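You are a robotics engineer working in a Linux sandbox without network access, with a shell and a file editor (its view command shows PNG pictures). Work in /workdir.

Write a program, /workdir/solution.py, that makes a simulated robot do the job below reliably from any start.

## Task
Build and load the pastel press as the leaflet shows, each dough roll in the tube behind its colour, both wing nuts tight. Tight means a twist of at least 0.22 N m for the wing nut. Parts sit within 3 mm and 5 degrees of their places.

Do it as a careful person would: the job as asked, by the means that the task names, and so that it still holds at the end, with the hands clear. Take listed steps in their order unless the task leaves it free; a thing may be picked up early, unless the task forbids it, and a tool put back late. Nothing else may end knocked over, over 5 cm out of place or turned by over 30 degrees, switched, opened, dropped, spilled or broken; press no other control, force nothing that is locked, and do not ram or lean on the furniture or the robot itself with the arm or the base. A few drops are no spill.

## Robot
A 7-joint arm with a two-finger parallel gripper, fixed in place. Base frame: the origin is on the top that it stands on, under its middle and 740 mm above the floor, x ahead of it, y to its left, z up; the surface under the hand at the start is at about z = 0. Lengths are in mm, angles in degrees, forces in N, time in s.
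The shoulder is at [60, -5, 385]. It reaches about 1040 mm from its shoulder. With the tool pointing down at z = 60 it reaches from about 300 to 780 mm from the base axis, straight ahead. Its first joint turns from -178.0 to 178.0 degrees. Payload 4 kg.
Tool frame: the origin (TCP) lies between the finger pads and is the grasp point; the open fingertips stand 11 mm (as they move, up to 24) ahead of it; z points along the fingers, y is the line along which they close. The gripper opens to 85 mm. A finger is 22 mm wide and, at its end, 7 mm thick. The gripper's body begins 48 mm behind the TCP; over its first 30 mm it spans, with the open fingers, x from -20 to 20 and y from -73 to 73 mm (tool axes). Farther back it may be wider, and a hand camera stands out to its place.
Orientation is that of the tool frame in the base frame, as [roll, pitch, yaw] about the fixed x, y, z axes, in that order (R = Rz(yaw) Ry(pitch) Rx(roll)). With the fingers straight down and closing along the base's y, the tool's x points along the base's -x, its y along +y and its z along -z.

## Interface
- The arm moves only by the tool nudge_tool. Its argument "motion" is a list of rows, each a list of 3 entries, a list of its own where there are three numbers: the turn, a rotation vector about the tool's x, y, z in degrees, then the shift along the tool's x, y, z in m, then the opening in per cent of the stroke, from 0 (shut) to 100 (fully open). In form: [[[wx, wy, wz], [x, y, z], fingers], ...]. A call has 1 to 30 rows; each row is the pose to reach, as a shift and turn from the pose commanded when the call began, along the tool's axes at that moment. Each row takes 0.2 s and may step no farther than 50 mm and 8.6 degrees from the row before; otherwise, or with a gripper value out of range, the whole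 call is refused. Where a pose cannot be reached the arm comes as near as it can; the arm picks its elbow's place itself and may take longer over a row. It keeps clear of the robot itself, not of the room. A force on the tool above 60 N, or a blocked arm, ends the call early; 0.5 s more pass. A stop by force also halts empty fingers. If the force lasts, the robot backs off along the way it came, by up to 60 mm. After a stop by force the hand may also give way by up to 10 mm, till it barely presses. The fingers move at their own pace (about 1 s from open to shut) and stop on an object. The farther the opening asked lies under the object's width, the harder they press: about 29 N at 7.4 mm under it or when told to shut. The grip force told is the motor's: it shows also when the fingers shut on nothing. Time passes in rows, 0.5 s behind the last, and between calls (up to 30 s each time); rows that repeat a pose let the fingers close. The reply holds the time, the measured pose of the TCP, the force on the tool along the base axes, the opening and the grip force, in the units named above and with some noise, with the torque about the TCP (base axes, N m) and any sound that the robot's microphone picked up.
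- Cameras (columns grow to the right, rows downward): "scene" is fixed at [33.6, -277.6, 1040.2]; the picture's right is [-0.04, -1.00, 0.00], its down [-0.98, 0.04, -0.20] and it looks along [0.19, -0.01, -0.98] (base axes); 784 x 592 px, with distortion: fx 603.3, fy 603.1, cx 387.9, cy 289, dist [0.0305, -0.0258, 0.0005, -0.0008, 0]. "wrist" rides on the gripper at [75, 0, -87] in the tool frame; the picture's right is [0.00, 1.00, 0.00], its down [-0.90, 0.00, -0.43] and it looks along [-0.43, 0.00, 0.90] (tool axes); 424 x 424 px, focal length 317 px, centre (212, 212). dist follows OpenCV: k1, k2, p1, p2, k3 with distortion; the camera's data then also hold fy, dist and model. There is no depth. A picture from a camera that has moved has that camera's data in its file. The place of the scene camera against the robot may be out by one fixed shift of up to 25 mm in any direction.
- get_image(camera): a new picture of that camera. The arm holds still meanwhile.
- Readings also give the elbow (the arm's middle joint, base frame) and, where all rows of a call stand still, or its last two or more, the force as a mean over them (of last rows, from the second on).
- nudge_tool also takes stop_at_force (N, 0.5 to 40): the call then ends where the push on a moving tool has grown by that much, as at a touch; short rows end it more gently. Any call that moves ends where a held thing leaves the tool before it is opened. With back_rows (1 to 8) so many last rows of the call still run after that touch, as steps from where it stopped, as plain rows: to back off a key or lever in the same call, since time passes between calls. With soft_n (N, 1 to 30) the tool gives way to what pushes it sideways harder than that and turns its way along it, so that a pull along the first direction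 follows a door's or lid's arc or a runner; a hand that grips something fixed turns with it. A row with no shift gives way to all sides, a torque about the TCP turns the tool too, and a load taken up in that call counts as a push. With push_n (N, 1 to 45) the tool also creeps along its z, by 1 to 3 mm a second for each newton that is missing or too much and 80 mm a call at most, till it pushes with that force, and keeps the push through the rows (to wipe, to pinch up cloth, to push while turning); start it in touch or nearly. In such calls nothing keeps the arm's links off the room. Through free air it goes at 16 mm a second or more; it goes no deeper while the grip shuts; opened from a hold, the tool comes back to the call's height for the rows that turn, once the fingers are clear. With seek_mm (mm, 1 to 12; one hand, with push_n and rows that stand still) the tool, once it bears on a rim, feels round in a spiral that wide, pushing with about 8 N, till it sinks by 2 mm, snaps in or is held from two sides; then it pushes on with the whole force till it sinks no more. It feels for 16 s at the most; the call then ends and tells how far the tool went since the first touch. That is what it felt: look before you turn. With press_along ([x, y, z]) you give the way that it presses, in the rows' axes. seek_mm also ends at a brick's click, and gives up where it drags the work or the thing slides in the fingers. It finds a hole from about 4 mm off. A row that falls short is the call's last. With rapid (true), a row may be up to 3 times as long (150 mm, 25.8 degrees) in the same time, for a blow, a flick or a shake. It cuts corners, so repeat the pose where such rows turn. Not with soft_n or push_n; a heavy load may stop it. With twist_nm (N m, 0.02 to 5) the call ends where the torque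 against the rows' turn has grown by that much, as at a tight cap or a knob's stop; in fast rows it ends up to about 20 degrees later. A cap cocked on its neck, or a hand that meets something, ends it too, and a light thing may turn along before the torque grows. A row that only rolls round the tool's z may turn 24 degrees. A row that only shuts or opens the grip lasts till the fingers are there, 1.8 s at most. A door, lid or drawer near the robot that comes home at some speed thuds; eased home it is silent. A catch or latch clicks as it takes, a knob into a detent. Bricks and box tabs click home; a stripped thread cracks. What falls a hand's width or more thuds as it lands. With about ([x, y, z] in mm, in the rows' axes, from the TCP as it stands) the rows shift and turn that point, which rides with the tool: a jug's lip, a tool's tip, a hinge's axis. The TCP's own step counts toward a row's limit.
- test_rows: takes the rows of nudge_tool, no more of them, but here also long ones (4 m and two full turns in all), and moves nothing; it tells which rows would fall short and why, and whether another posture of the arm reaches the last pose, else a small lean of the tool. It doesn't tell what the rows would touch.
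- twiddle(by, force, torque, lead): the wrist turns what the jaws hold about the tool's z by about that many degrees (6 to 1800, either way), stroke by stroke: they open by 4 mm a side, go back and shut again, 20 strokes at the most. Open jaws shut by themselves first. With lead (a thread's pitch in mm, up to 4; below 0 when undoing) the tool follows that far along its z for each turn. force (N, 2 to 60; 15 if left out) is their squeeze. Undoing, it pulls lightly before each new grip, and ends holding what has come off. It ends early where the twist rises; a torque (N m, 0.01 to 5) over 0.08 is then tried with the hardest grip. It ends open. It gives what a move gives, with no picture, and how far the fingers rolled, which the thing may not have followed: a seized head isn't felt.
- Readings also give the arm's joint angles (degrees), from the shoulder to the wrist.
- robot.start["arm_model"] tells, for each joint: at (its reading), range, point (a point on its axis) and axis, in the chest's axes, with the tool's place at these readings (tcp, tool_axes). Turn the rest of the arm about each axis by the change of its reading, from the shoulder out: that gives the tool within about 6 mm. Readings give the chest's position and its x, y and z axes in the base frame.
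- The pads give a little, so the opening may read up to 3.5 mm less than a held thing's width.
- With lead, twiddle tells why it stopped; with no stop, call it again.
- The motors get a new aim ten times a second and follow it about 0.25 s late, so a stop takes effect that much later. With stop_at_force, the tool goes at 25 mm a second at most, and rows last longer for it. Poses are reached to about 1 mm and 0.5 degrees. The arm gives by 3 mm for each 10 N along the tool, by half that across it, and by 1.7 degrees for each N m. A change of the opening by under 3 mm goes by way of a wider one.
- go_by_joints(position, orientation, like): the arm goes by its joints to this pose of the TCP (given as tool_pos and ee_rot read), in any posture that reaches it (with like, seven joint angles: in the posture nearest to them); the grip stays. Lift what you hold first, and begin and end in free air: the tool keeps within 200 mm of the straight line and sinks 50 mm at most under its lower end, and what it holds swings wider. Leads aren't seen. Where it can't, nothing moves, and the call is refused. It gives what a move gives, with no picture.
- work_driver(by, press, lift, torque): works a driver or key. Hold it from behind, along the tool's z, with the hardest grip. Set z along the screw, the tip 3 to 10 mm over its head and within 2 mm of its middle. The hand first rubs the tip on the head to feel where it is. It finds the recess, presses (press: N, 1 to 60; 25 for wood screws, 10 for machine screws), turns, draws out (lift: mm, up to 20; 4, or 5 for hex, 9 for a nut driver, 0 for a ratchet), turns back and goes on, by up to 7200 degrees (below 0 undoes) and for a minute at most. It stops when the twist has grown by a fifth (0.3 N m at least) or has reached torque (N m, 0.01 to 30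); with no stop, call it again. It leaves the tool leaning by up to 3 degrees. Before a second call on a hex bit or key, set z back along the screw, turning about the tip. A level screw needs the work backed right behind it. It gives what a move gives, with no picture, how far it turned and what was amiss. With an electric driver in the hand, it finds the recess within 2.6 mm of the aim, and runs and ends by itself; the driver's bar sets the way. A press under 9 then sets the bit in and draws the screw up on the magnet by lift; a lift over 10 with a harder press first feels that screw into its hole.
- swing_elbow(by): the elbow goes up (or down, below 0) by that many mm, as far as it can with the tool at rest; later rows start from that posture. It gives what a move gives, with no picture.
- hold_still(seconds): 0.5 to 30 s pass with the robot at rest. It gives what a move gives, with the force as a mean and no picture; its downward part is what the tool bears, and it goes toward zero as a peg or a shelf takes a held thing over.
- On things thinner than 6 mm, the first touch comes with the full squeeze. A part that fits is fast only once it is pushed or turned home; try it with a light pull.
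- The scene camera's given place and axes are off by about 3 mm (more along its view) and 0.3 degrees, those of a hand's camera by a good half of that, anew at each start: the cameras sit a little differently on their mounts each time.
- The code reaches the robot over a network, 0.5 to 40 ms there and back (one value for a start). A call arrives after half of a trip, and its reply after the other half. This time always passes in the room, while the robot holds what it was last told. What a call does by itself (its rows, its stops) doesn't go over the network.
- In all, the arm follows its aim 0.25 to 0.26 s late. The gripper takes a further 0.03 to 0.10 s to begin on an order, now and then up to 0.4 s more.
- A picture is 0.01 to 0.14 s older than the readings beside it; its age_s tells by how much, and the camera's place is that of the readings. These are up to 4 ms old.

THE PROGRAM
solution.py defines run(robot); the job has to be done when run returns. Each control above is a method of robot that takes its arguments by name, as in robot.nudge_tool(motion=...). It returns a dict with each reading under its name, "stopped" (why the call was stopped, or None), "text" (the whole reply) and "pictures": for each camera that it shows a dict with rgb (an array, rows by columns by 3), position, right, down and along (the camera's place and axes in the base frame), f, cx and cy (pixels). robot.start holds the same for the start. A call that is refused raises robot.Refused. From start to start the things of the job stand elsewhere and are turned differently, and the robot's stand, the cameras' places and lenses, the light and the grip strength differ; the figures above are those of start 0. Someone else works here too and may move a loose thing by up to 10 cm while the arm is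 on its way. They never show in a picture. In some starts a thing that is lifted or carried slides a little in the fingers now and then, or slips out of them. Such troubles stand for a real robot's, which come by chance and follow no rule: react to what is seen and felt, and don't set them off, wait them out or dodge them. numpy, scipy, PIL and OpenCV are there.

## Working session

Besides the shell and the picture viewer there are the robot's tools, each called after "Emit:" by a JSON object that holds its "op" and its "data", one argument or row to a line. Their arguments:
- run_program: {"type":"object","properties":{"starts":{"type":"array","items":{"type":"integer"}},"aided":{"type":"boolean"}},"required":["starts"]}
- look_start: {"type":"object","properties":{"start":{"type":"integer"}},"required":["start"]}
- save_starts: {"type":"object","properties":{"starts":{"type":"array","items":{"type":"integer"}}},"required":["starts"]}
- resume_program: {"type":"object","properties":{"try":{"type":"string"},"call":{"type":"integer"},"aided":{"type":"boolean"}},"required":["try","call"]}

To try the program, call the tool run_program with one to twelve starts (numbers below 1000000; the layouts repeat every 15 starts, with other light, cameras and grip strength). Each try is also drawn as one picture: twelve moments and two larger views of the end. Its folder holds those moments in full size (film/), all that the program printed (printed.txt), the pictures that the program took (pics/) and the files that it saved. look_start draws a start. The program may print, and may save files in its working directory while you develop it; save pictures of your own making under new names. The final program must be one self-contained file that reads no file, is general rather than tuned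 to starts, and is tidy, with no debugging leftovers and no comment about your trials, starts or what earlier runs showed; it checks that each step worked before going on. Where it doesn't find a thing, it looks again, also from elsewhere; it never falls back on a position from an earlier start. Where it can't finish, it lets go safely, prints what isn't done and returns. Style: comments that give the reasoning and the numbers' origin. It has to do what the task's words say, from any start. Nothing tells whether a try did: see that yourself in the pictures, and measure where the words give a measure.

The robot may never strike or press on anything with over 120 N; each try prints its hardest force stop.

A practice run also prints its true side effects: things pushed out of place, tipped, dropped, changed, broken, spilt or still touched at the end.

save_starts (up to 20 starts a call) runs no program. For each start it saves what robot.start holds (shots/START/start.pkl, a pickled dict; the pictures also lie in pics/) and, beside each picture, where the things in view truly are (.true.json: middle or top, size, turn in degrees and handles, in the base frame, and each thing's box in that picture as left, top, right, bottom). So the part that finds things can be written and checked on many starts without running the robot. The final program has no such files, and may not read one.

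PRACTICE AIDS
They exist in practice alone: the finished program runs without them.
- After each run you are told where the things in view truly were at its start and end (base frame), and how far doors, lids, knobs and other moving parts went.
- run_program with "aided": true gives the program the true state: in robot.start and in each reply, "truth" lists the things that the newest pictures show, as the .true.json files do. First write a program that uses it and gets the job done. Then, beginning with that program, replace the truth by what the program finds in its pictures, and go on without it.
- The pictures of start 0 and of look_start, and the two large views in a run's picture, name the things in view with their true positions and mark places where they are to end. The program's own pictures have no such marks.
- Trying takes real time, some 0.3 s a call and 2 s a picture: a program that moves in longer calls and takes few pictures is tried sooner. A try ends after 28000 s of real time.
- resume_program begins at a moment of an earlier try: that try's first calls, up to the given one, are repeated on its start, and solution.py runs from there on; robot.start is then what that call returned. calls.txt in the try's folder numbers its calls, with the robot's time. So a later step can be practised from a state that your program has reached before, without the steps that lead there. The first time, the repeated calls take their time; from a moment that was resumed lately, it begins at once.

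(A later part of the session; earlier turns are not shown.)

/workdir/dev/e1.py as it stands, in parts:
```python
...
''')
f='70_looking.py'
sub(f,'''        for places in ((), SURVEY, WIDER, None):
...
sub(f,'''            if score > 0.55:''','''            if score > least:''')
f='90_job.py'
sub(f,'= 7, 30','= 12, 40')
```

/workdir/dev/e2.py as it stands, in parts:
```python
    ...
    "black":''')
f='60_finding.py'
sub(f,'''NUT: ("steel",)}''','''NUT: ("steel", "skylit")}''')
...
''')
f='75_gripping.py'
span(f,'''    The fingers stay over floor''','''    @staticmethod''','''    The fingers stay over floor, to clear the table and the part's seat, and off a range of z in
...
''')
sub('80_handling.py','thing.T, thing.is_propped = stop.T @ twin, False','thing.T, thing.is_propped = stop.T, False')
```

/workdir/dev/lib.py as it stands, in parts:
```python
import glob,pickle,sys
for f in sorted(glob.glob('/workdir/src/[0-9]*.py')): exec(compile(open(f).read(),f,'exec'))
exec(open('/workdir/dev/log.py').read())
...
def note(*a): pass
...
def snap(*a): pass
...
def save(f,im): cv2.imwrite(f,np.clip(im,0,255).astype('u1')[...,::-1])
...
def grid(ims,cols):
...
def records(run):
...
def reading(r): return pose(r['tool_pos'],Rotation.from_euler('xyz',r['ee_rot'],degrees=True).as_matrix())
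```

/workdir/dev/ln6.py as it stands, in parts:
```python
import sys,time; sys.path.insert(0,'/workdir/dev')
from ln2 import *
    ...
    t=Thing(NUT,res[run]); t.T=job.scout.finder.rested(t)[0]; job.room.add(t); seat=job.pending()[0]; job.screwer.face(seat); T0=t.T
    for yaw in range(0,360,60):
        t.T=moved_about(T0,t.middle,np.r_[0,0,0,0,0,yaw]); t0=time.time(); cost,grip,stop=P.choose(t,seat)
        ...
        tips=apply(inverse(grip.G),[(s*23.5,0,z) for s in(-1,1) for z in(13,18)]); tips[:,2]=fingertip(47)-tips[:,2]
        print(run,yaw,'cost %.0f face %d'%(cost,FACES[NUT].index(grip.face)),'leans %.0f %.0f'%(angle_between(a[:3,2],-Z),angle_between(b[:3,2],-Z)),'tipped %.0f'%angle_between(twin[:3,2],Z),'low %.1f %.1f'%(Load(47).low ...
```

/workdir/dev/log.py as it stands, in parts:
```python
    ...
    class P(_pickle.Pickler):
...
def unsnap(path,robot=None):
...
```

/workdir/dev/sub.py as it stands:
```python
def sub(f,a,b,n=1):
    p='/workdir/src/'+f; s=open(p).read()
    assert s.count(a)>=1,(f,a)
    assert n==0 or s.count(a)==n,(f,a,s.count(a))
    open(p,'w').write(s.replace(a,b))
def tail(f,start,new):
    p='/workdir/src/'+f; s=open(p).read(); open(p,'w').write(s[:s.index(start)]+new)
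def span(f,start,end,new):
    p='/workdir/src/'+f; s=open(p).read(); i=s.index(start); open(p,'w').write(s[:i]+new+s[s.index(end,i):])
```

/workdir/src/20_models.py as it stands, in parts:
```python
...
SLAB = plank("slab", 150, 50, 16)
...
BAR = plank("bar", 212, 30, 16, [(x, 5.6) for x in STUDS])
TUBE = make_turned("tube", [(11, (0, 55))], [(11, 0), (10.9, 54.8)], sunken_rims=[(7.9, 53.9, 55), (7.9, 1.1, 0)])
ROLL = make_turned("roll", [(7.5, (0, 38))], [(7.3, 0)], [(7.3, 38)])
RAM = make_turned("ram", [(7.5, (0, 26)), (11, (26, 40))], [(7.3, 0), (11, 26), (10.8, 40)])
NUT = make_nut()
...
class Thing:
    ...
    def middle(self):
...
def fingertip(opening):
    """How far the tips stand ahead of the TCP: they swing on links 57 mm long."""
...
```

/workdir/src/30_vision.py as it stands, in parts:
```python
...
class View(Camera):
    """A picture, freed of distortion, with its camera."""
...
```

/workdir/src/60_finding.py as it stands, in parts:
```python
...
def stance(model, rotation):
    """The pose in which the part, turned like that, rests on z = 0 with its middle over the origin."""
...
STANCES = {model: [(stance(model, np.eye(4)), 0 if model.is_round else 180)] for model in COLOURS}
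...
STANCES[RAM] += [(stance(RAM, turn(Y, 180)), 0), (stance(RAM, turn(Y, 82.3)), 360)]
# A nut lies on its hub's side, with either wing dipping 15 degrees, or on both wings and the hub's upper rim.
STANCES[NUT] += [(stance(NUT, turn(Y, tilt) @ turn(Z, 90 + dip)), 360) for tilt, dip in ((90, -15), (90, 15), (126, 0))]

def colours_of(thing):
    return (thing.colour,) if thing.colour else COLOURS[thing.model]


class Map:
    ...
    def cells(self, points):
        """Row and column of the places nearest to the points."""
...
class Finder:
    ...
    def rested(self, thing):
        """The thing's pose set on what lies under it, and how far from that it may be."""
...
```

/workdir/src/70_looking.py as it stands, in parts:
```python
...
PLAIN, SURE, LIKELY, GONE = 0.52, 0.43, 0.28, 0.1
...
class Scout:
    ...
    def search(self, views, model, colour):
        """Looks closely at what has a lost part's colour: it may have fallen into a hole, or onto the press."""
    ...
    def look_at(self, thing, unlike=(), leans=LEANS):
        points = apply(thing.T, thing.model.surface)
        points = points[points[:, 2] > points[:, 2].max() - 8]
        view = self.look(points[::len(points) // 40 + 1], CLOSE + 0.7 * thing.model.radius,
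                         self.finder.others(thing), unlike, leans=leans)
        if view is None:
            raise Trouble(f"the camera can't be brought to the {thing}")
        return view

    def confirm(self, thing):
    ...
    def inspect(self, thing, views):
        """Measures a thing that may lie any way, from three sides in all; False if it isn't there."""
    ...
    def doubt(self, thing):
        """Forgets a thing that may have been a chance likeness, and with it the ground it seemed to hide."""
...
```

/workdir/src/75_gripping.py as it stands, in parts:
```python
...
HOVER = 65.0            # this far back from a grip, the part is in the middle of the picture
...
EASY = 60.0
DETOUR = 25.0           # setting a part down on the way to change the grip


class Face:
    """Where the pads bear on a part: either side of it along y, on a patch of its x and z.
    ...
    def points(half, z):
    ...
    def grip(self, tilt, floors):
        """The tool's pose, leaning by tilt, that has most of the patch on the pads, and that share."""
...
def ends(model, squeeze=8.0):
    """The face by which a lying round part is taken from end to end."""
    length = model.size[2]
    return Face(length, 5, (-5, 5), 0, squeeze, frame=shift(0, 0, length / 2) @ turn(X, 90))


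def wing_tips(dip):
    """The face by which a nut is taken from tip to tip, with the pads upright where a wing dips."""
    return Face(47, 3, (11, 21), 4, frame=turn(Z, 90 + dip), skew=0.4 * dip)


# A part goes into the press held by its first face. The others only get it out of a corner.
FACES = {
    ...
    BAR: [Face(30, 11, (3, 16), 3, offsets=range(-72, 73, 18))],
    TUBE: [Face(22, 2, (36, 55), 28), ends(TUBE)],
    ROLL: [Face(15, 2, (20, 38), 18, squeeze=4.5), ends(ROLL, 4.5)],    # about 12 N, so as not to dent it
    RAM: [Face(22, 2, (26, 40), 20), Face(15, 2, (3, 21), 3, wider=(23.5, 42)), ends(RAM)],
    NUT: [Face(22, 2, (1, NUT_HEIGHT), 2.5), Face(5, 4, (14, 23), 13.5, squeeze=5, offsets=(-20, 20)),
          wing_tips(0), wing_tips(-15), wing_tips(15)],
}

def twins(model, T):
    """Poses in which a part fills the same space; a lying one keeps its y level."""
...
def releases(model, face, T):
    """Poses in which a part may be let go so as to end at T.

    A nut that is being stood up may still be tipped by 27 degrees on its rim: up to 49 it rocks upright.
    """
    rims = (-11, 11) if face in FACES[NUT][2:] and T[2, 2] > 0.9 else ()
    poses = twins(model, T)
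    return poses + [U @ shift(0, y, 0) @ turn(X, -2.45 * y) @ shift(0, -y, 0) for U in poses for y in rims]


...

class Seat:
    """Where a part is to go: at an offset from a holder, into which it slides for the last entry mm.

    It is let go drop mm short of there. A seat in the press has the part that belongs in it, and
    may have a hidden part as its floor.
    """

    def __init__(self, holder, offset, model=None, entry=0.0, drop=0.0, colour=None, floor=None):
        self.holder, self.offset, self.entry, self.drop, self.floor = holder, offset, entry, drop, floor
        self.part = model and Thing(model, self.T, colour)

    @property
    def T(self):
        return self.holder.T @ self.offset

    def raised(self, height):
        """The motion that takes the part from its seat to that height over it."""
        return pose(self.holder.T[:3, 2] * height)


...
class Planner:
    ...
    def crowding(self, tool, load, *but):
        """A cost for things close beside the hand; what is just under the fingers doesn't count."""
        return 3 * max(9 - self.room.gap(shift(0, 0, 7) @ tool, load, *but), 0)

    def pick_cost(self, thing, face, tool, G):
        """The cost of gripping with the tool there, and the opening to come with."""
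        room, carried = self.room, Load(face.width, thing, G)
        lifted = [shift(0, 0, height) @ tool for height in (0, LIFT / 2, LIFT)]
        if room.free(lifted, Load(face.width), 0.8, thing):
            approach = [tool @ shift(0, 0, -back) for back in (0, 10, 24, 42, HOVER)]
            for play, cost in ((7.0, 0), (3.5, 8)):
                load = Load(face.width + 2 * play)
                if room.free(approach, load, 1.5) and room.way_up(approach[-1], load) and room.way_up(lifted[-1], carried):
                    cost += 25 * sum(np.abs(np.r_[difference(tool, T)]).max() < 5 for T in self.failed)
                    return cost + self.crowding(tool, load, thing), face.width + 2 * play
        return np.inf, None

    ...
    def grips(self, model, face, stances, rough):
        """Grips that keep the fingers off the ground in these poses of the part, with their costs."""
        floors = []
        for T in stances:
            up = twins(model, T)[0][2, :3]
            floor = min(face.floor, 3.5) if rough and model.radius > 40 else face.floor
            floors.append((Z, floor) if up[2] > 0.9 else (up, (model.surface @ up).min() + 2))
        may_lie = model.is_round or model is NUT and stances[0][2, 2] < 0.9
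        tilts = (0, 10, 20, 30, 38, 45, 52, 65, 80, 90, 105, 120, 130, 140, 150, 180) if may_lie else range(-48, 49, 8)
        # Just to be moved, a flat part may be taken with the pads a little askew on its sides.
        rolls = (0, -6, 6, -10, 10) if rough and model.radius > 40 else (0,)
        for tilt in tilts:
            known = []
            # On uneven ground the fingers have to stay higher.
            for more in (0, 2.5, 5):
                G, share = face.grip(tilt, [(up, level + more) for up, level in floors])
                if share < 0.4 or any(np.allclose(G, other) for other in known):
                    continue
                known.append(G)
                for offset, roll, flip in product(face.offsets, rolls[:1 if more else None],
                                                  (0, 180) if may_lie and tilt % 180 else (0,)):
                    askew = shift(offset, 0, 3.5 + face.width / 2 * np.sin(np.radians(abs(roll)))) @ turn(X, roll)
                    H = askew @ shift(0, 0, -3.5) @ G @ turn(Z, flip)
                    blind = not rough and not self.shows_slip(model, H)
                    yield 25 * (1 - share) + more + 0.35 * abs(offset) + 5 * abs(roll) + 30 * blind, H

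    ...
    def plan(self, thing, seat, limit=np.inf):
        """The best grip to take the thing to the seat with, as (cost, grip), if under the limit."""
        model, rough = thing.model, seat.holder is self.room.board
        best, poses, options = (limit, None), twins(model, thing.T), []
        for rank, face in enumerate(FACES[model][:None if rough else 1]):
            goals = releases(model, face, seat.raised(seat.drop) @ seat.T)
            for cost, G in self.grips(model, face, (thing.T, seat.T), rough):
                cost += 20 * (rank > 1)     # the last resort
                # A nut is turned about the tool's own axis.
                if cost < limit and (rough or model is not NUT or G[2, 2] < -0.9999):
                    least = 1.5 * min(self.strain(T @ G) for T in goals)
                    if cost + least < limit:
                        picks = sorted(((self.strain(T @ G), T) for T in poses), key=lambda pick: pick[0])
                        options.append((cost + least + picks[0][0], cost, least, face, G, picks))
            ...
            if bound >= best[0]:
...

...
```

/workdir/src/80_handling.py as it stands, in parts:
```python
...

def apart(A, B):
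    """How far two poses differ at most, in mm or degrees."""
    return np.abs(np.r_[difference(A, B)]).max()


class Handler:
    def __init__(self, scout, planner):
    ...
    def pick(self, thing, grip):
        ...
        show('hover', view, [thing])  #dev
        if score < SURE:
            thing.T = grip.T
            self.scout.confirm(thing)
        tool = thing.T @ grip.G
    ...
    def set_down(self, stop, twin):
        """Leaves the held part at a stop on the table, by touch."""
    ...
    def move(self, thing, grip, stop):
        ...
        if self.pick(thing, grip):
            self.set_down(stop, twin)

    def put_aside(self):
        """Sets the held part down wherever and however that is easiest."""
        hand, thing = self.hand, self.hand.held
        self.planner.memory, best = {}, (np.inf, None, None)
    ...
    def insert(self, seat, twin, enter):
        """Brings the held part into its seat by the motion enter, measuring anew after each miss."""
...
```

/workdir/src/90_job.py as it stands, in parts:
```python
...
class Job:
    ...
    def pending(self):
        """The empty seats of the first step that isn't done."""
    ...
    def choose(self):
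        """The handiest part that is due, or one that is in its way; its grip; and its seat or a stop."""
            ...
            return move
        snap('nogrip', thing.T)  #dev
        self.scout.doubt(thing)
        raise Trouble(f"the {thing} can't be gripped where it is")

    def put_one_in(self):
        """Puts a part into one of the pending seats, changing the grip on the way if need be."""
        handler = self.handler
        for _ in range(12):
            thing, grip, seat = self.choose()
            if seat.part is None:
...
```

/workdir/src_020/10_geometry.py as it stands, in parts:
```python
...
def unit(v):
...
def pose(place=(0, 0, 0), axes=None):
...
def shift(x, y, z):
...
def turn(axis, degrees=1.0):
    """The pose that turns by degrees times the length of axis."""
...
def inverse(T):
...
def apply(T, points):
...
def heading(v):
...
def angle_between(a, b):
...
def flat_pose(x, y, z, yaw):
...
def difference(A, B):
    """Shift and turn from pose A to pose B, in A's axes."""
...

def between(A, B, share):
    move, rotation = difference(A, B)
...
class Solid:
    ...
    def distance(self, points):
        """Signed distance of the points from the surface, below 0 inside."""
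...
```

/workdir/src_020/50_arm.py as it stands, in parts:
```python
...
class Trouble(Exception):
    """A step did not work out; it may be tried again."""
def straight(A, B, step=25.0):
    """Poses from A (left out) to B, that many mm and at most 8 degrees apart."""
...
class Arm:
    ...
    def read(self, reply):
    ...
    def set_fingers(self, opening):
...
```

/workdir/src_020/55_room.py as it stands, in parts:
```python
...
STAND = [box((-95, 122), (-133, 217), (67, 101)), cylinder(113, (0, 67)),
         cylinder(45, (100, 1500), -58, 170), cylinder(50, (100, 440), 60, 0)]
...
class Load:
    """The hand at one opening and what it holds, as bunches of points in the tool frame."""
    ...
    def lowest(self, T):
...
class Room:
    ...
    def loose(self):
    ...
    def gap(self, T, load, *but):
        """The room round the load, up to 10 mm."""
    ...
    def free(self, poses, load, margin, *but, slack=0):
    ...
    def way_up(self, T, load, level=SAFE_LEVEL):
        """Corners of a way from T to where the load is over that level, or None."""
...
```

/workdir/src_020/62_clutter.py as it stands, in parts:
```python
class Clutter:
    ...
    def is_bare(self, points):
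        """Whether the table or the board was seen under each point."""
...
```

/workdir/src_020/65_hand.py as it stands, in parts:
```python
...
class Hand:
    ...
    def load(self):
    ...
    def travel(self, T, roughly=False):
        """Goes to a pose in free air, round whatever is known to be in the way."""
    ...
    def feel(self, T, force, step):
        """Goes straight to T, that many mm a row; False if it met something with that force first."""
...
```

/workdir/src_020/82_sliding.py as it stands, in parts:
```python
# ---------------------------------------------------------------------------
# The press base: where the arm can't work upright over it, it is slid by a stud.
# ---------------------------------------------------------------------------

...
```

```bash
cd /workdir && cat > dev/e3.py <<'E'
import sys; sys.path.insert(0,'/workdir/dev')
from sub import *
f='60_finding.py'
span(f,'''# A nut lies on its hub's side''','''

def colours_of''','''# A nut lies on its hub's side, level or with a wing dipping by 15 degrees, or on both wings and the hub's rim.
STANCES[NUT] += [(stance(NUT, turn(Y, tilt) @ turn(Z, 90 + dip)), 360) for tilt, dip in ((90, 0), (90, -15), (90, 15), (126, 0))]
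''')
f='75_gripping.py'
span(f,'''def wing_tips(dip)''','''# A part goes into the press held''','''# A nut can be taken from tip to tip, with the pads upright even where a wing dips.
WING_TIPS = [Face(47, 2.5 if dip else 5, (12, 20), 1, frame=turn(Z, 90 + dip), skew=0.27 * dip) for dip in (0, -15, 15)]
''')
sub(f,''',
          wing_tips(0), wing_tips(-15), wing_tips(15)],''',''', *WING_TIPS],''')
span(f,'''    A nut that is being stood up''','''class Seat:''','''    A nut that is being stood up may still be tipped by 33 degrees on its rim: up to 50 it rocks upright.
    """
    rims = (-11, 11) if face in WING_TIPS and T[2, 2] > 0.9 else ()
    poses = twins(model, T)
    return poses + [U @ shift(0, y, 0) @ turn(X, -3 * y) @ shift(0, -y, 0) for U in poses for y in rims]


def handy_stances(model):
    """The ways in which a part is set down on purpose: upright or on its side, never on its head."""
    return [(rest, period) for rest, period in STANCES[model] if rest[2, 2] > -0.5][:2]


''')
sub('80_handling.py','''            self.set_down(stop, twin)

    def put_aside''','''            self.set_down(stop, twin)
            if grip.face in WING_TIPS:
                self.scout.inspect(thing, [])   # a nut rocks or rolls once it is let go

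    def put_aside''')
E
python3 dev/e3.py && sed -i "s/range(0,360,60)/range(0,360,45)/; s/print(run,yaw,'cost %.0f face %d'%(cost,FACES\[NUT\].index(grip.face))/print(run,yaw,'cost %.0f face %d up %.1f'%(cost,FACES[NUT].index(grip.face),stop.T[2,2])/" dev/ln6.py && time python3 dev/ln6.py
```

```text
020_start81 0 cost 82 face 4 up 1.0 leans 0 58 tipped 33 low 3.8 2.2 [[-3.0, 0.9], [2.0, 0.9], [-3.0, 13.1], [2.0, 13.1]] 2s
020_start81 45 cost 70 face 4 up 1.0 leans 25 34 tipped 33 low 2.5 4.0 [[1.9, -1.8], [6.4, 0.3], [-3.3, 9.2], [1.2, 11.4]] 1s
020_start81 90 cost 68 face 4 up 1.0 leans 52 10 tipped 33 low 2.2 8.7 [[-6.9, -1.1], [-10.0, 2.8], [2.6, 6.4], [-0.4, 10.3]] 0s
020_start81 135 cost 69 face 4 up 1.0 leans 38 21 tipped 33 low 2.6 5.4 [[5.4, -1.6], [9.3, 1.4], [-2.1, 7.9], [1.8, 11.0]] 0s
020_start81 180 cost 68 face 4 up 1.0 leans 52 10 tipped 33 low 2.2 8.7 [[-6.9, -1.1], [-10.0, 2.8], [2.6, 6.4], [-0.4, 10.3]] 0s
020_start81 225 cost 82 face 4 up 1.0 leans 0 58 tipped 33 low 3.8 2.2 [[-3.0, 0.9], [2.0, 0.9], [-3.0, 13.1], [2.0, 13.1]] 2s
020_start81 270 cost 71 face 4 up 1.0 leans 25 34 tipped 33 low 2.5 4.0 [[-1.9, -1.8], [-6.4, 0.3], [3.3, 9.2], [-1.2, 11.4]] 1s
020_start81 315 cost 76 face 4 up 1.0 leans 10 48 tipped 33 low 2.0 2.4 [[1.9, 0.5], [-3.0, 1.4], [4.0, 12.5], [-0.9, 13.3]] 1s
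020_start89 0 cost 111 face 2 up 0.0 leans 6 30 tipped 0 low 2.6 -8.1 [[-2.6, 4.5], [1.7, 2.0], [-2.6, 4.5], [1.7, 2.0]] 24s
020_start89 45 cost 111 face 2 up 0.0 leans 6 30 tipped 0 low 2.6 -8.1 [[-2.6, 4.5], [1.7, 2.0], [-2.6, 4.5], [1.7, 2.0]] 27s
020_start89 90 cost 111 face 2 up 0.0 leans 6 30 tipped 0 low 2.6 -8.1 [[-2.6, 4.5], [1.7, 2.0], [-2.6, 4.5], [1.7, 2.0]] 28s
020_start89 135 cost 112 face 2 up 0.0 leans 36 0 tipped 0 low 2.2 -2.0 [[3.0, 2.0], [8.0, 2.0], [3.0, 2.0], [8.0, 2.0]] 30s
020_start89 180 cost 120 face 2 up 0.0 leans 4 40 tipped 0 low 2.1 -8.8 [[-4.3, 5.9], [-0.5, 2.7], [-4.3, 5.9], [-0.5, 2.7]] 24s
020_start89 225 cost 123 face 2 up 0.0 leans 4 40 tipped 0 low 2.1 -8.8 [[4.3, 5.9], [0.5, 2.7], [4.3, 5.9], [0.5, 2.7]] 14s
020_start89 270 cost 113 face 2 up 0.0 leans 6 30 tipped 0 low 2.6 -8.1 [[-2.6, 4.5], [1.7, 2.0], [-2.6, 4.5], [1.7, 2.0]] 32s
020_start89 315 none 37.695552825927734
real	3m45.927s
user	3m45.061s
sys	0m0.701s
```

```bash
cd /workdir && cat > dev/e4.py <<'E'
import sys; sys.path.insert(0,'/workdir/dev')
from sub import *
f='75_gripping.py'
sub(f,'''    return Face(length, 5, (-5, 5), 0, squeeze,''','''    return Face(length, 5, (-5, 5), 2, squeeze,''')
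sub(f,'''(12, 20), 1, frame''','''(12, 20), 1.2, frame''')
sub(f,'''(up, (model.surface @ up).min() + 2))''','''(up, (model.surface @ up).min() + min(floor, 2)))''')
sub(f,'''                if share < 0.4 or any(''','''                if share < (0.75 if face in WING_TIPS[1:] else 0.4) or any(''')
sub(f,'''28), ends(TUBE)],''','''28), Face(22, 2, (18, 37), 3), ends(TUBE)],''')
sub(f,'''    ROLL: [Face(15, 2, (20, 38), 18, squeeze=4.5), ends(ROLL, 4.5)],    # about 12 N, so as not to dent it
''','''    ROLL: [Face(15, 2, (20, 38), 18, GENTLY), Face(15, 2, (10, 28), 3, GENTLY), ends(ROLL, GENTLY)],
''')
sub(f,'''DETOUR = 25.0           # setting a part down on the way to change the grip
''','''DETOUR = 25.0           # setting a part down on the way to change the grip
GENTLY = 4.5            # a squeeze of about 12 N, which doesn't dent the dough
''')
sub(f,'''cost += 20 * (rank > 1)     # the last resort''','''cost += 10 * min(rank, 2) * (model is not RAM or rank > 1)''')
E
python3 dev/e4.py; grep -n "met something" runs/020_start76/notes.txt runs/020_start84/notes.txt | cut -c1-140; ls runs/020_start76/snap* runs/020_start84/snap* runs/020_start78/snap* | xargs -n1 basename | tr '\n' ' '
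```

```text
runs/020_start76/notes.txt:140:244 t564 TROUBLE the hand met something on its way to the tube 
runs/020_start76/notes.txt:146:270 t625 TROUBLE the hand met something on its way to the tube 
runs/020_start76/notes.txt:154:301 t703 TROUBLE the hand met something on its way to the tube 
runs/020_start84/notes.txt:238:421 t934 TROUBLE the hand met something on its way to the ram 
runs/020_start84/notes.txt:247:453 t1018 TROUBLE the hand met something on its way to the ram 
runs/020_start84/notes.txt:255:484 t1099 TROUBLE the hand met something on its way to the ram 
runs/020_start84/notes.txt:263:514 t1170 TROUBLE the hand met something on its way to the ram 
snap0000_step.pkl snap0020_step.pkl snap0066_step.pkl snap0104_step.pkl snap0130_step.pkl snap0156_step.pkl snap0199_step.pkl snap0219_step.pkl snap0239_step.pkl snap0265_step.pkl snap0294_step.pkl snap0323_step.pkl snap0381_step.pkl snap0400_step.pkl snap0421_step.pkl snap0455_step.pkl snap0478_nogrip.pkl snap0478_step.pkl snap0504_nogrip.pkl snap0504_step.pkl snap0550_nogrip.pkl snap0550_step.pkl snap0592_step.pkl snap0651_nogrip.pkl snap0651_step.pkl snap0699_nogrip.pkl snap0699_step.pkl snap0748_nogrip.pkl snap0748_step.pkl snap0795_nogrip.pkl snap0795_step.pkl snap0000_step.pkl snap0024_step.pkl snap0068_nogrip.pkl snap0068_step.pkl snap0097_nogrip.pkl snap0097_step.pkl snap0145_nogrip.pkl snap0145_step.pkl snap0193_step.pkl snap0252_step.pkl snap0334_step.pkl snap0381_nogrip.pkl snap0381_step.pkl snap0000_step.pkl snap0019_step.pkl snap0040_step.pkl snap0069_step.pkl snap0090_step.pkl snap0114_step.pkl snap0134_step.pkl snap0154_step.pkl snap0174_step.pkl snap0193_step.pkl snap0235_step.pkl snap0256_step.pkl snap0276_step.pkl snap0328_step.pkl snap0351_step.pkl snap0373_step.pkl snap0416_step.pkl snap0445_step.pkl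 snap0476_step.pkl snap0507_step.pkl snap0538_step.pkl snap0592_step.pkl snap0613_step.pkl snap0640_step.pkl snap0668_step.pkl 
```

```bash
cd /workdir && python3 - <<'E'
import sys; sys.path.insert(0,'/workdir/dev')
from sub import *
sub('75_gripping.py','''cost += 10 * min(rank, 2) * (model is not RAM or rank > 1)''','''cost += 20 * (rank > 1)     # the last resort''')
E
cat > dev/cl.py <<'E'
import sys,time; sys.path.insert(0,'/workdir/dev')
from lib import *
ims=[]
for run,f,n in (('020_start76','0239',244),('020_start84','0416',421)):
    job,_=unsnap(f'/workdir/runs/{run}/snap{f}_step.pkl'); c=job.room.clutter
    im=np.dstack([c.ground*200,(c.clearance[:,:,1]<0)*150,0*c.ground]).astype('u1'); im=cv2.resize(im,None,fx=4,fy=4,interpolation=0)
    last=None
    for r in records('/workdir/runs/'+run):
        if r[0]>n: break
        if r[0]>n-6 and 'tool_pos' in r[3]: print(r[0],r[1],r[3]['tool_pos'],r[3]['ee_rot'],r[3]['contact_force'],r[3]['wrist_torque'],r[3]['grip_width'],str(r[3]['stopped'])[:60]); last=r[3]
        if 'wrist' in r[3].get('pictures',{}): v=View(r[3]['pictures']['wrist'])
    T=reading(last); Ld=Load(last['grip_width']); pts=apply(T,Ld.points.reshape(-1,3))
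    for q in c.grid.cells(pts[pts[:,2]<60]): im[q[0]*4+1:q[0]*4+3,q[1]*4+1:q[1]*4+3]=(255,255,255)
    print('lean',angle_between(T[:3,2],-Z),'lowest',Ld.lowest(T),'clutter gap',c.distance(pts).min(),'board xy',apply(inverse(job.room.board.T),T[:3,3]))
    ims.append(np.hstack([im[-300:,250:900],v.rgb[:300].astype('u1')]))
save('/workdir/v/a.png',np.vstack(ims))
E
python3 dev/cl.py
```

```text
240 nudge_tool [401.7, -88.2, 215.3] [-179.7, -1.3, 120.3] [-1.0, 0.3, 0.8] [0.0, -0.02, 0.02] 70.0 None
241 nudge_tool [572.1, -0.9, 91.6] [180.0, 0.0, 71.9] [-1.1, 0.2, 0.4] [0.0, 0.01, 0.05] 70.0 None
243 nudge_tool [571.0, -1.4, 71.9] [180.0, 0.0, 72.4] [0.2, 0.4, -0.6] [0.03, -0.02, 0.0] 70.0 None
244 nudge_tool [571.1, -0.6, 32.3] [179.9, -0.6, 72.4] [0.1, -0.8, 0.8] [0.04, -0.01, 0.0] 70.0 stopped in row 11: the force on the tool changed by as much 
lean 0.608275952554403 lowest 15.888250553712496 clutter gap 5.484375 board xy [ 53.58 142.3   32.33]
417 nudge_tool [242.9, 443.8, 234.3] [168.2, -4.2, -26.8] [-0.3, 0.0, 0.0] [0.01, -0.02, 0.0] 36.2 None
418 nudge_tool [401.2, 391.3, 96.7] [-179.8, -7.8, 22.8] [0.3, -0.2, 1.2] [0.03, 0.0, -0.01] 36.2 None
420 nudge_tool [401.5, 391.3, 76.5] [-179.8, -7.8, 22.8] [0.6, 0.5, -0.8] [-0.01, -0.01, 0.01] 36.2 None
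421 nudge_tool [406.4, 393.9, 40.7] [-179.8, -7.8, 22.8] [-0.7, -0.5, -0.8] [0.01, 0.02, 0.02] 36.2 stopped in row 10: the force on the tool changed by as much 
lean 7.802547826723214 lowest 16.18555239667763 clutter gap 5.3984375 board xy [ 55.49 145.06  40.73]
```

View /workdir/v/a.png

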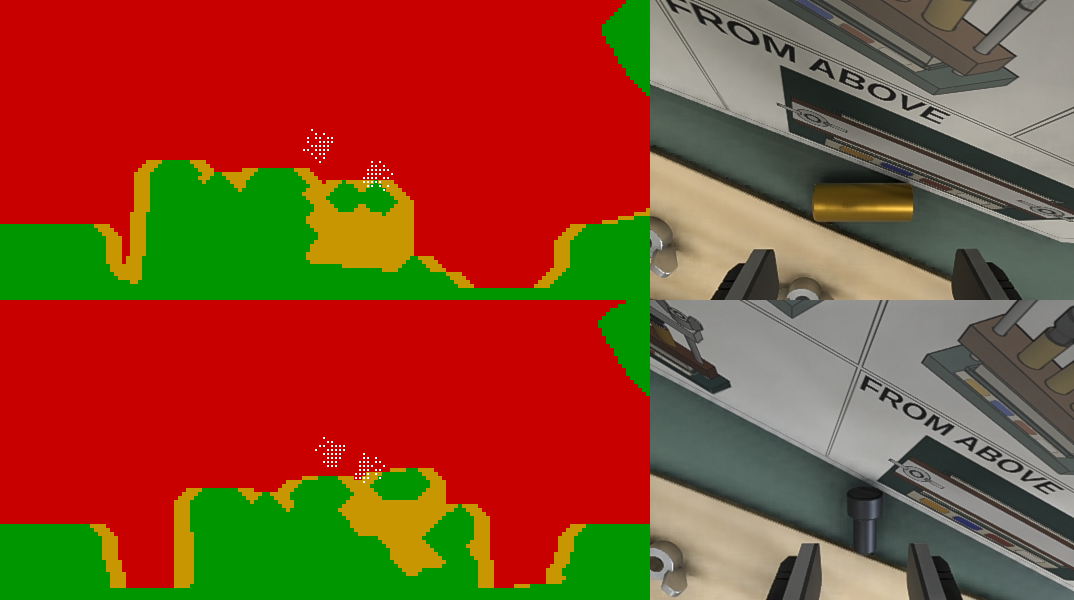

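```bash
cd /workdir && python3 - <<'E'
import sys; sys.path.insert(0,'/workdir/dev')
from sub import *
f='75_gripping.py'
sub(f,'''                    cost += 25 * sum(np.abs(np.r_[difference(tool, T)]).max() < 5 for T in self.failed)
''','''                    cost += sum(max(30 - apart(tool, T), 0) for T in self.failed)
''')
sub(f,'''        return 3 * max(9 - self.room.gap(shift(0, 0, 7) @ tool, load, *but), 0)
''','''        # The leaflets' places are only known to a centimetre.
        leaflets = self.room.clutter.distance(apply(tool, load.points.reshape(-1, 3))).min()
        return 3 * max(9 - self.room.gap(shift(0, 0, 7) @ tool, load, *but), 0) + 3 * max(16 - leaflets, 0)
''')
s='''def apart(A, B):
    """How far two poses differ at most, in mm or degrees."""
    return np.abs(np.r_[difference(A, B)]).max()


'''
sub('80_handling.py',s,'')
sub('10_geometry.py','def between(',s+'def between(')
E
dev/n.sh 020_start78 25 400 170 | grep -v "^.* found\|^.* press\|mount" | head -60; python3 - <<'E'
import sys; sys.path.insert(0,'/workdir/dev')
from lib import *
for r in records('/workdir/runs/020_start78'):
    for t in r[3].get('truth') or []:
        if 'slab' in t['name']: last=(r[0],t)
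print(last)
E
```

```text
28 hover slab 0.94 [0.34 0.09 -1.12 -0.05 -0.5 -0.05] T[-0.4 -0.2 0.5] t5
32 closed 49.60 [0.16 -0.05 0.19] [-0.47 -0.63 -0.42 0.03 -0.18 -0.14]
33 gripped 0.88 0.88 [0.42 -0.05 0.42 0.02 0.03 0.08] T[0 0 0.4] t5
34 lifted 49.60 [-0.26 -0.24 -1.26] [0.01 -0.02 0.03]
34 straighten [30.4 44.6 1.5 138.7 -45. 1.9 -103.9]
38 LET FALL slab [524.4 102.6 93.8]
38 TROUBLE the slab slipped out of the fingers 
41 straighten [25. 26.8 19.9 134.7 39.3 -7.3 -49.5]
45 check slab 0.01 [1.07 0.64 -3.65 1.57 -0.26 0.02] T[27.7 83.4 -3.8] t156
45 straighten [72.8 52.2 39.6 113.2 26.7 29.3 -60.2]
55 straighten [11.5 35.6 -83.2 129. 23.4 34.1 43.]
68 missing [] []
68 -- slab inf True None
68 -- neighbour None
68 TROUBLE the slab can't be gripped where it is 
70 straighten [43.8 32.1 46.5 135. -104.9 20.1 93.8]
74 check slab 0.00 [1.36 -0.89 -5.43 -3.74 0.35 0.04] T[27.5 84. -2.2] t156
74 straighten [-46.1 49.3 -35.2 101.9 -8.4 37.5 20.8]
84 straighten [14.1 21. -50.3 124. -8.5 54.2 121.5]
97 missing [] []
97 -- slab inf True None
97 -- neighbour None
97 TROUBLE the slab can't be gripped where it is 
100 straighten [47.6 34.2 52.9 134.9 -101.1 24.5 90.2]
104 check slab 0.00 [1.23 -0.55 -5. -3.14 0.17 -0.01] T[27.6 83.9 -2.3] t156
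104 straighten [-45.6 49.1 -34.7 102. -9.1 37.5 21.2]
114 straighten [17.6 8.3 -48.1 135.9 -33. 27.7 83.5]
129 straighten [22.8 62.9 50. 40.8 -46.7 63.1 8.6]
136 straighten [18.7 19.5 -44.9 124.1 2.2 19.4 29.]
145 missing [] []
145 -- slab inf True None
145 -- neighbour None
145 TROUBLE the slab can't be gripped where it is 
147 straighten [-7.7 28.5 -22.4 133.2 -69.6 -15.8 62.4]
151 check slab 0.00 [-0.75 -1.05 -4.99 -5.34 0.11 -0.01] T[29.7 83.4 -2.2] t156
151 straighten [-70.8 59.3 -53.1 123.4 2.9 9.6 26.]
187 straighten [-74.5 52.7 98.2 136. -24.1 45.6 -49.9]
190 straighten [-60.1 12.7 -61.2 133.1 12.9 63.6 -158.3]
193 missing [] [('slab', 'T[571.3 -384. 10.8] t156')]
193 -- slab 82.15 False [[0. -0.1 -0.99]
196 hover slab 0.23 [3.07 1.87 -0.2 0.01 -0.01 0.96] T[574.4 -382.2 11.] t156
196 straighten [81.5 53.2 -31.1 98.5 47.9 35.8 -140.6]
200 confirm slab 0.14 T[575.1 -388.9 11.] t156
200 straighten [42.6 70.8 -78.3 105.6 70.3 49. 8.]
204 confirm slab 0.08 T[575.8 -393.1 11.3] t156
204 TROUBLE the slab isn't where it was 
207 straighten [40.3 30.4 41. 134.8 -107.9 16.5 97.]
211 check slab 0.00 [1.17 -0.89 -4.83 -3.41 0.09 -0.01] T[27.8 84. -2.4] t156
211 straighten [-46.3 49.5 -36. 101.9 -7. 37.4 19.3]
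215 straighten [48.2 34.2 -39.7 100.2 -3.8 42.7 71.4]
236 straighten [16.4 63.8 51.6 39.3 -50.8 64.7 14.8]
243 straighten [-6.6 27.2 -56.8 119.8 -3.8 37. 77.4]
252 missing [] [('slab', 'T[-275.4 -382.1 10.8] t156')]
252 -- slab 97.91 False [[-0.53 -0.09 -0.84]
255 hover slab 0.45 [0.86 -4.47 -0.17 0.02 0.01 0.11] T[-274.6 -386.6 11.] t156
255 -- slab 97.20 False [[-0.53 -0.09 -0.84]
256 straighten [60.9 83.1 61. 44.1 -54.1 44.2 -28.7]
260 hover slab 0.37 [0.41 -0.26 0. -0.01 0. -0.01] T[-274.2 -386.9 11.] t156
262 confirm slab 0.28 T[-272.1 -387.5 11.] t156
264 confirm slab 0.24 T[-274.8 -387.6 10.1] t156
(381, {'name': 'plaster slab', 'centre': [541.0, 132.0, 19.0], 'size': [150.0, 50.0, 16.0], 'yaw': -11.0, 'tilt': 156, 'foot_top_z': [0.0, 37.0]})
```

```bash
cd /workdir && cat runs/01[5-9]_*/notes.txt runs/020_*/notes.txt | grep -E " (hover|confirm|inspect) (slab|block|bar) " | python3 -c "
import sys,re,collections
d=collections.defaultdict(list)
for l in sys.stdin:
    w=l.split(); m=re.search(r'T\[([^\]]*)\]',l)
    real=m and max(abs(float(x)) for x in m.group(1).split())<4
    d[w[2],w[3],bool(real) if m else None].append(float(w[4]))
for k in sorted(d,key=str): v=sorted(d[k]); print(k,len(v),v[:8] if k[2] else v[-8:])
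"
```

```text
('confirm', 'block', False) 6 [0.0, 0.0, 0.0, 0.0, 0.2, 0.29]
('confirm', 'block', True) 16 [0.47, 0.55, 0.58, 0.58, 0.61, 0.61, 0.61, 0.61]
('confirm', 'slab', False) 10 [0.06, 0.07, 0.08, 0.14, 0.14, 0.24, 0.26, 0.28]
('hover', 'bar', True) 142 [0.61, 0.65, 0.7, 0.71, 0.75, 0.75, 0.75, 0.77]
('hover', 'block', False) 5 [0.0, 0.0, 0.0, 0.01, 0.15]
('hover', 'block', True) 67 [0.19, 0.23, 0.24, 0.26, 0.29, 0.32, 0.35, 0.43]
('hover', 'slab', False) 9 [0.01, 0.04, 0.08, 0.08, 0.23, 0.29, 0.37, 0.45]
('hover', 'slab', True) 106 [0.45, 0.49, 0.5, 0.53, 0.68, 0.75, 0.76, 0.76]
('inspect', 'block', False) 2 [0.0, 0.0]
('inspect', 'block', True) 6 [0.39, 0.44, 0.59, 0.61, 0.66, 0.67]
('inspect', 'slab', False) 3 [0.13, 0.25, 0.26]
```

```bash
cd /workdir && cat > dev/e5.py <<'E'
import sys; sys.path.insert(0,'/workdir/dev')
from sub import *
f='80_handling.py'
sub(f,'''        if score < SURE:
            thing.T = grip.T
''','''        # A white or grey plank is easily taken for a strip of a leaflet.
        is_doubtful = score < (PLAIN if thing.model in (SLAB, BAR) else SURE)
        if is_doubtful:
            thing.T = grip.T
''')
sub(f,'''        if score < SURE:
            hand.travel(hover)''','''        if is_doubtful:
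            hand.travel(hover)''')
sub('70_looking.py','''        if view is None:
            raise Trouble(f"the camera can't''','''        if view is None:
            if thing in self.room.loose():
                self.doubt(thing)
            raise Trouble(f"the camera can't''')
f='82_sliding.py'
sub(f,'''# The press base: where the arm can't work upright over it, it is slid by a stud.
''','''# Sliding: the base is dragged by a stud where the arm can't work upright over
# it, and a part that has fallen into a corner is pushed out of it.
''')
s=open('/workdir/src/'+f).read()
open('/workdir/src/'+f,'w').write(s.rstrip('\n')+'''

    def pushes(self, thing):
        """The level moves that give a part more room and scrape it along nothing, the best first."""
        room, points = self.room, apply(thing.T, thing.model.surface) + 2 * Z
        solids, options = STAND + [room.clutter] + room.solids(thing, room.board), []

        def gaps(move):
            return np.min([solid.distance(points + move) for solid in solids], 0)

        # It may slide off the board's edge, but can't climb it.
        board = room.board.solids()[0]
        least, lowest = min(gaps(0 * Z).min(), 4) - 1.5, min(board.distance(points).min(), 4) - 1.5
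        for way, length in product(range(0, 360, 10), range(10, 121, 10)):
            move = apply(turn(Z, way), length * X)
            is_on_its_way = length == 10 or is_on_its_way
            is_on_its_way = (is_on_its_way and gaps(move).min() > least and board.distance(points + move).min() > lowest
                             and room.clutter.is_bare(points + move).mean() > 0.9)
            if is_on_its_way and length > 20:
                out = np.linalg.norm((thing.middle + move - room.kinematics.shoulder)[:2])
                options.append((0.08 * length + 0.03 * abs(out - 450) - np.minimum(gaps(move), 35).mean(), move))
        return [move for _, move in sorted(options, key=lambda option: option[0])]

    def pusher(self, thing, move):
        """The tool's pose from which the shut fingers push the part's middle along the move, or None."""
        room, load, ahead = self.room, Load(0), unit(move)
        points = apply(thing.T, thing.model.surface)
        points = points[np.abs((points - thing.middle) @ np.cross(Z, ahead)) < 9]
        rear = points[points @ ahead < (points @ ahead).min() + 8]
        # The fingertips come down 5 mm behind it, and push low so as not to tip it.
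        for depth, lean, roll in product((12, 8, 4), (0, 15, -15, 30, 45), range(0, 360, 90)):
            tip = thing.middle + ahead * (((rear - thing.middle) @ ahead).min() - (18 if roll % 180 == 0 else 16))
            tool = flat_pose(*tip[:2], rear[:, 2].max() - depth, heading(ahead)) @ turn(Y, 180 - lean) @ turn(Z, roll)
            tool = tool @ shift(0, 0, -fingertip(0))
            approach, end = [tool @ shift(0, 0, -back) for back in (0, 10, 24, 42, HOVER)], pose(move) @ tool
            if (room.free(approach, load, 1.5) and room.free(straight(tool, end, 10), load, 1.5, thing)
                    and room.way_up(approach[-1], load) and room.way_up(end @ shift(0, 0, -45), load)):
                return tool
        return None

    def push_out(self, thing):
        """Pushes a part that can't be gripped to where it has more room, if the hand can get behind it."""
        for move in self.pushes(thing)[:60]:
            tool = self.pusher(thing, move)
            if tool is not None:
                note('push out', thing, move, tool[:3, 3], tool[:3, 2])  #dev
                self.arm.set_fingers(0)
                self.hand.travel(tool @ shift(0, 0, -HOVER))
                if self.hand.feel(tool, 5, 4):
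                    # The heaviest part weighs 8 N, so more than 10 means that it is caught.
                    self.hand.feel(pose(move) @ tool, 10, 4)
                    note('pushed', (self.arm.T - tool)[:3, 3], self.arm.force, self.arm.stopped)  #dev
                return
''')
f='90_job.py'
sub(f,'''        snap('nogrip', thing.T)  #dev
        self.scout.doubt(thing)
''','''        snap('nogrip', thing.T)  #dev
        if not self.scout.inspect(thing, []):
            self.scout.doubt(thing)
            raise Trouble(f"the {thing} isn't where it was")
        _, grip, stop = self.planner.choose(thing, seat)
        if grip:
            return thing, grip, stop
        self.slider.push_out(thing)
''')
E
python3 dev/e5.py && cat > dev/po.py <<'E'
import sys,time; sys.path.insert(0,'/workdir/dev')
from lib import *
for a in sys.argv[1:]:
    job,T=unsnap(a); P=job.planner; S=job.slider
    t=[t for t in job.room.loose() if np.allclose(t.T,T)][0]; seat=[s for s in job.pending() if s.part.colour==t.colour][0]
    t0=time.time(); c=P.choose(t,seat); print(a,t,t.middle.round(),t.T[2,:3].round(2),'choose',c[0],'%.0fs'%(time.time()-t0)); t0=time.time()
    ms=S.pushes(t); print('  pushes',len(ms),[m[:2].round().tolist() for m in ms[:5]],'%.0fs'%(time.time()-t0))
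    for n,m in enumerate(ms[:60]):
        tool=S.pusher(t,m)
        if tool is not None:
            print('  ',n,m.round(),tool[:3,3].round(),tool[:3,2].round(2),'%.0fs'%(time.time()-t0)); t.T=pose(m)@t.T; t.T=job.scout.finder.rested(t)[0]; print('   then',P.choose(t,seat)[0]); break
    else: print('   none','%.0fs'%(time.time()-t0))
E
time python3 dev/po.py runs/020_start78/snap0068_nogrip.pkl runs/020_start76/snap0478_nogrip.pkl $(ls runs/020_start87/snap*nogrip* | head -1)
```

```text
runs/020_start78/snap0068_nogrip.pkl slab [542. 132.  19.] [ 0.02 -0.4   0.92] choose inf 7s
  pushes 20 [[59.0, -10.0], [69.0, -12.0], [49.0, -9.0], [79.0, -14.0], [39.0, -7.0]] 0s
   0 [ 59. -10.   0.] [452. 147.  42.] [ 0. -0. -1.] 0s
   then 68.87265636879403
runs/020_start76/snap0478_nogrip.pkl yellow roll [ 521. -157.   15.] [-1.  0.  0.] choose inf 9s
  pushes 12 [[71.0, 84.0], [64.0, 77.0], [77.0, 92.0], [58.0, 69.0], [51.0, 61.0]] 0s
   none 2s
runs/020_start87/snap0175_nogrip.pkl block [ 21. 256.  19.] [-0. -0.  1.] choose inf 4s
  pushes 247 [[-30.0, 0.0], [-30.0, 5.0], [-30.0, -5.0], [-28.0, -10.0], [30.0, 0.0]] 2s
   0 [-30.   0.   0.] [144. 256.  42.] [-0.  0. -1.] 2s
   then inf
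real	0m31.511s
user	0m31.185s
sys	0m0.496s
```

```bash
cd /workdir && cp runs/020_start76/snap0478_nogrip.pkl dev/st/snap0976_nogrip.pkl && cp runs/020_start87/snap0175_nogrip.pkl dev/st/snap0987_nogrip.pkl && cp runs/020_start78/snap0068_nogrip.pkl dev/st/snap0978_nogrip.pkl && python3 dev/why.py 976 987 978 && cp v/a.png v/b.png && python3 dev/crop.py 020_start76,521,-157,15,440,800,90 020_start87,21,256,19,150,500,160 020_start78,542,132,19,40,400,130 && python3 -c "
import cv2,numpy as np
a=cv2.imread('v/a.png');b=cv2.imread('v/b.png')[:,:1250];cv2.imwrite('v/a.png',np.vstack([b,a]))"
```

```text
976 yellow roll [ 521. -157.   15.] up 0.0 picks 0 [] places [0, 10, 20, 30, 38, 45, 52] pending 1 spots [5, 30] slacks [30. 47. 61. 62. 18. 63.]
987 block [ 21. 256.  19.] up 1.0 picks 0 [] places [0, 8, 16, 24, 48] pending 1 spots [7] slacks [11. 20. 31. 42.  7. 41.]
978 slab [542. 132.  19.] up 0.9 picks 0 [] places [0, 8, 16, 24, 32] pending 1 spots [12] slacks [50. 51. 52. 53. 49. 53.]
```

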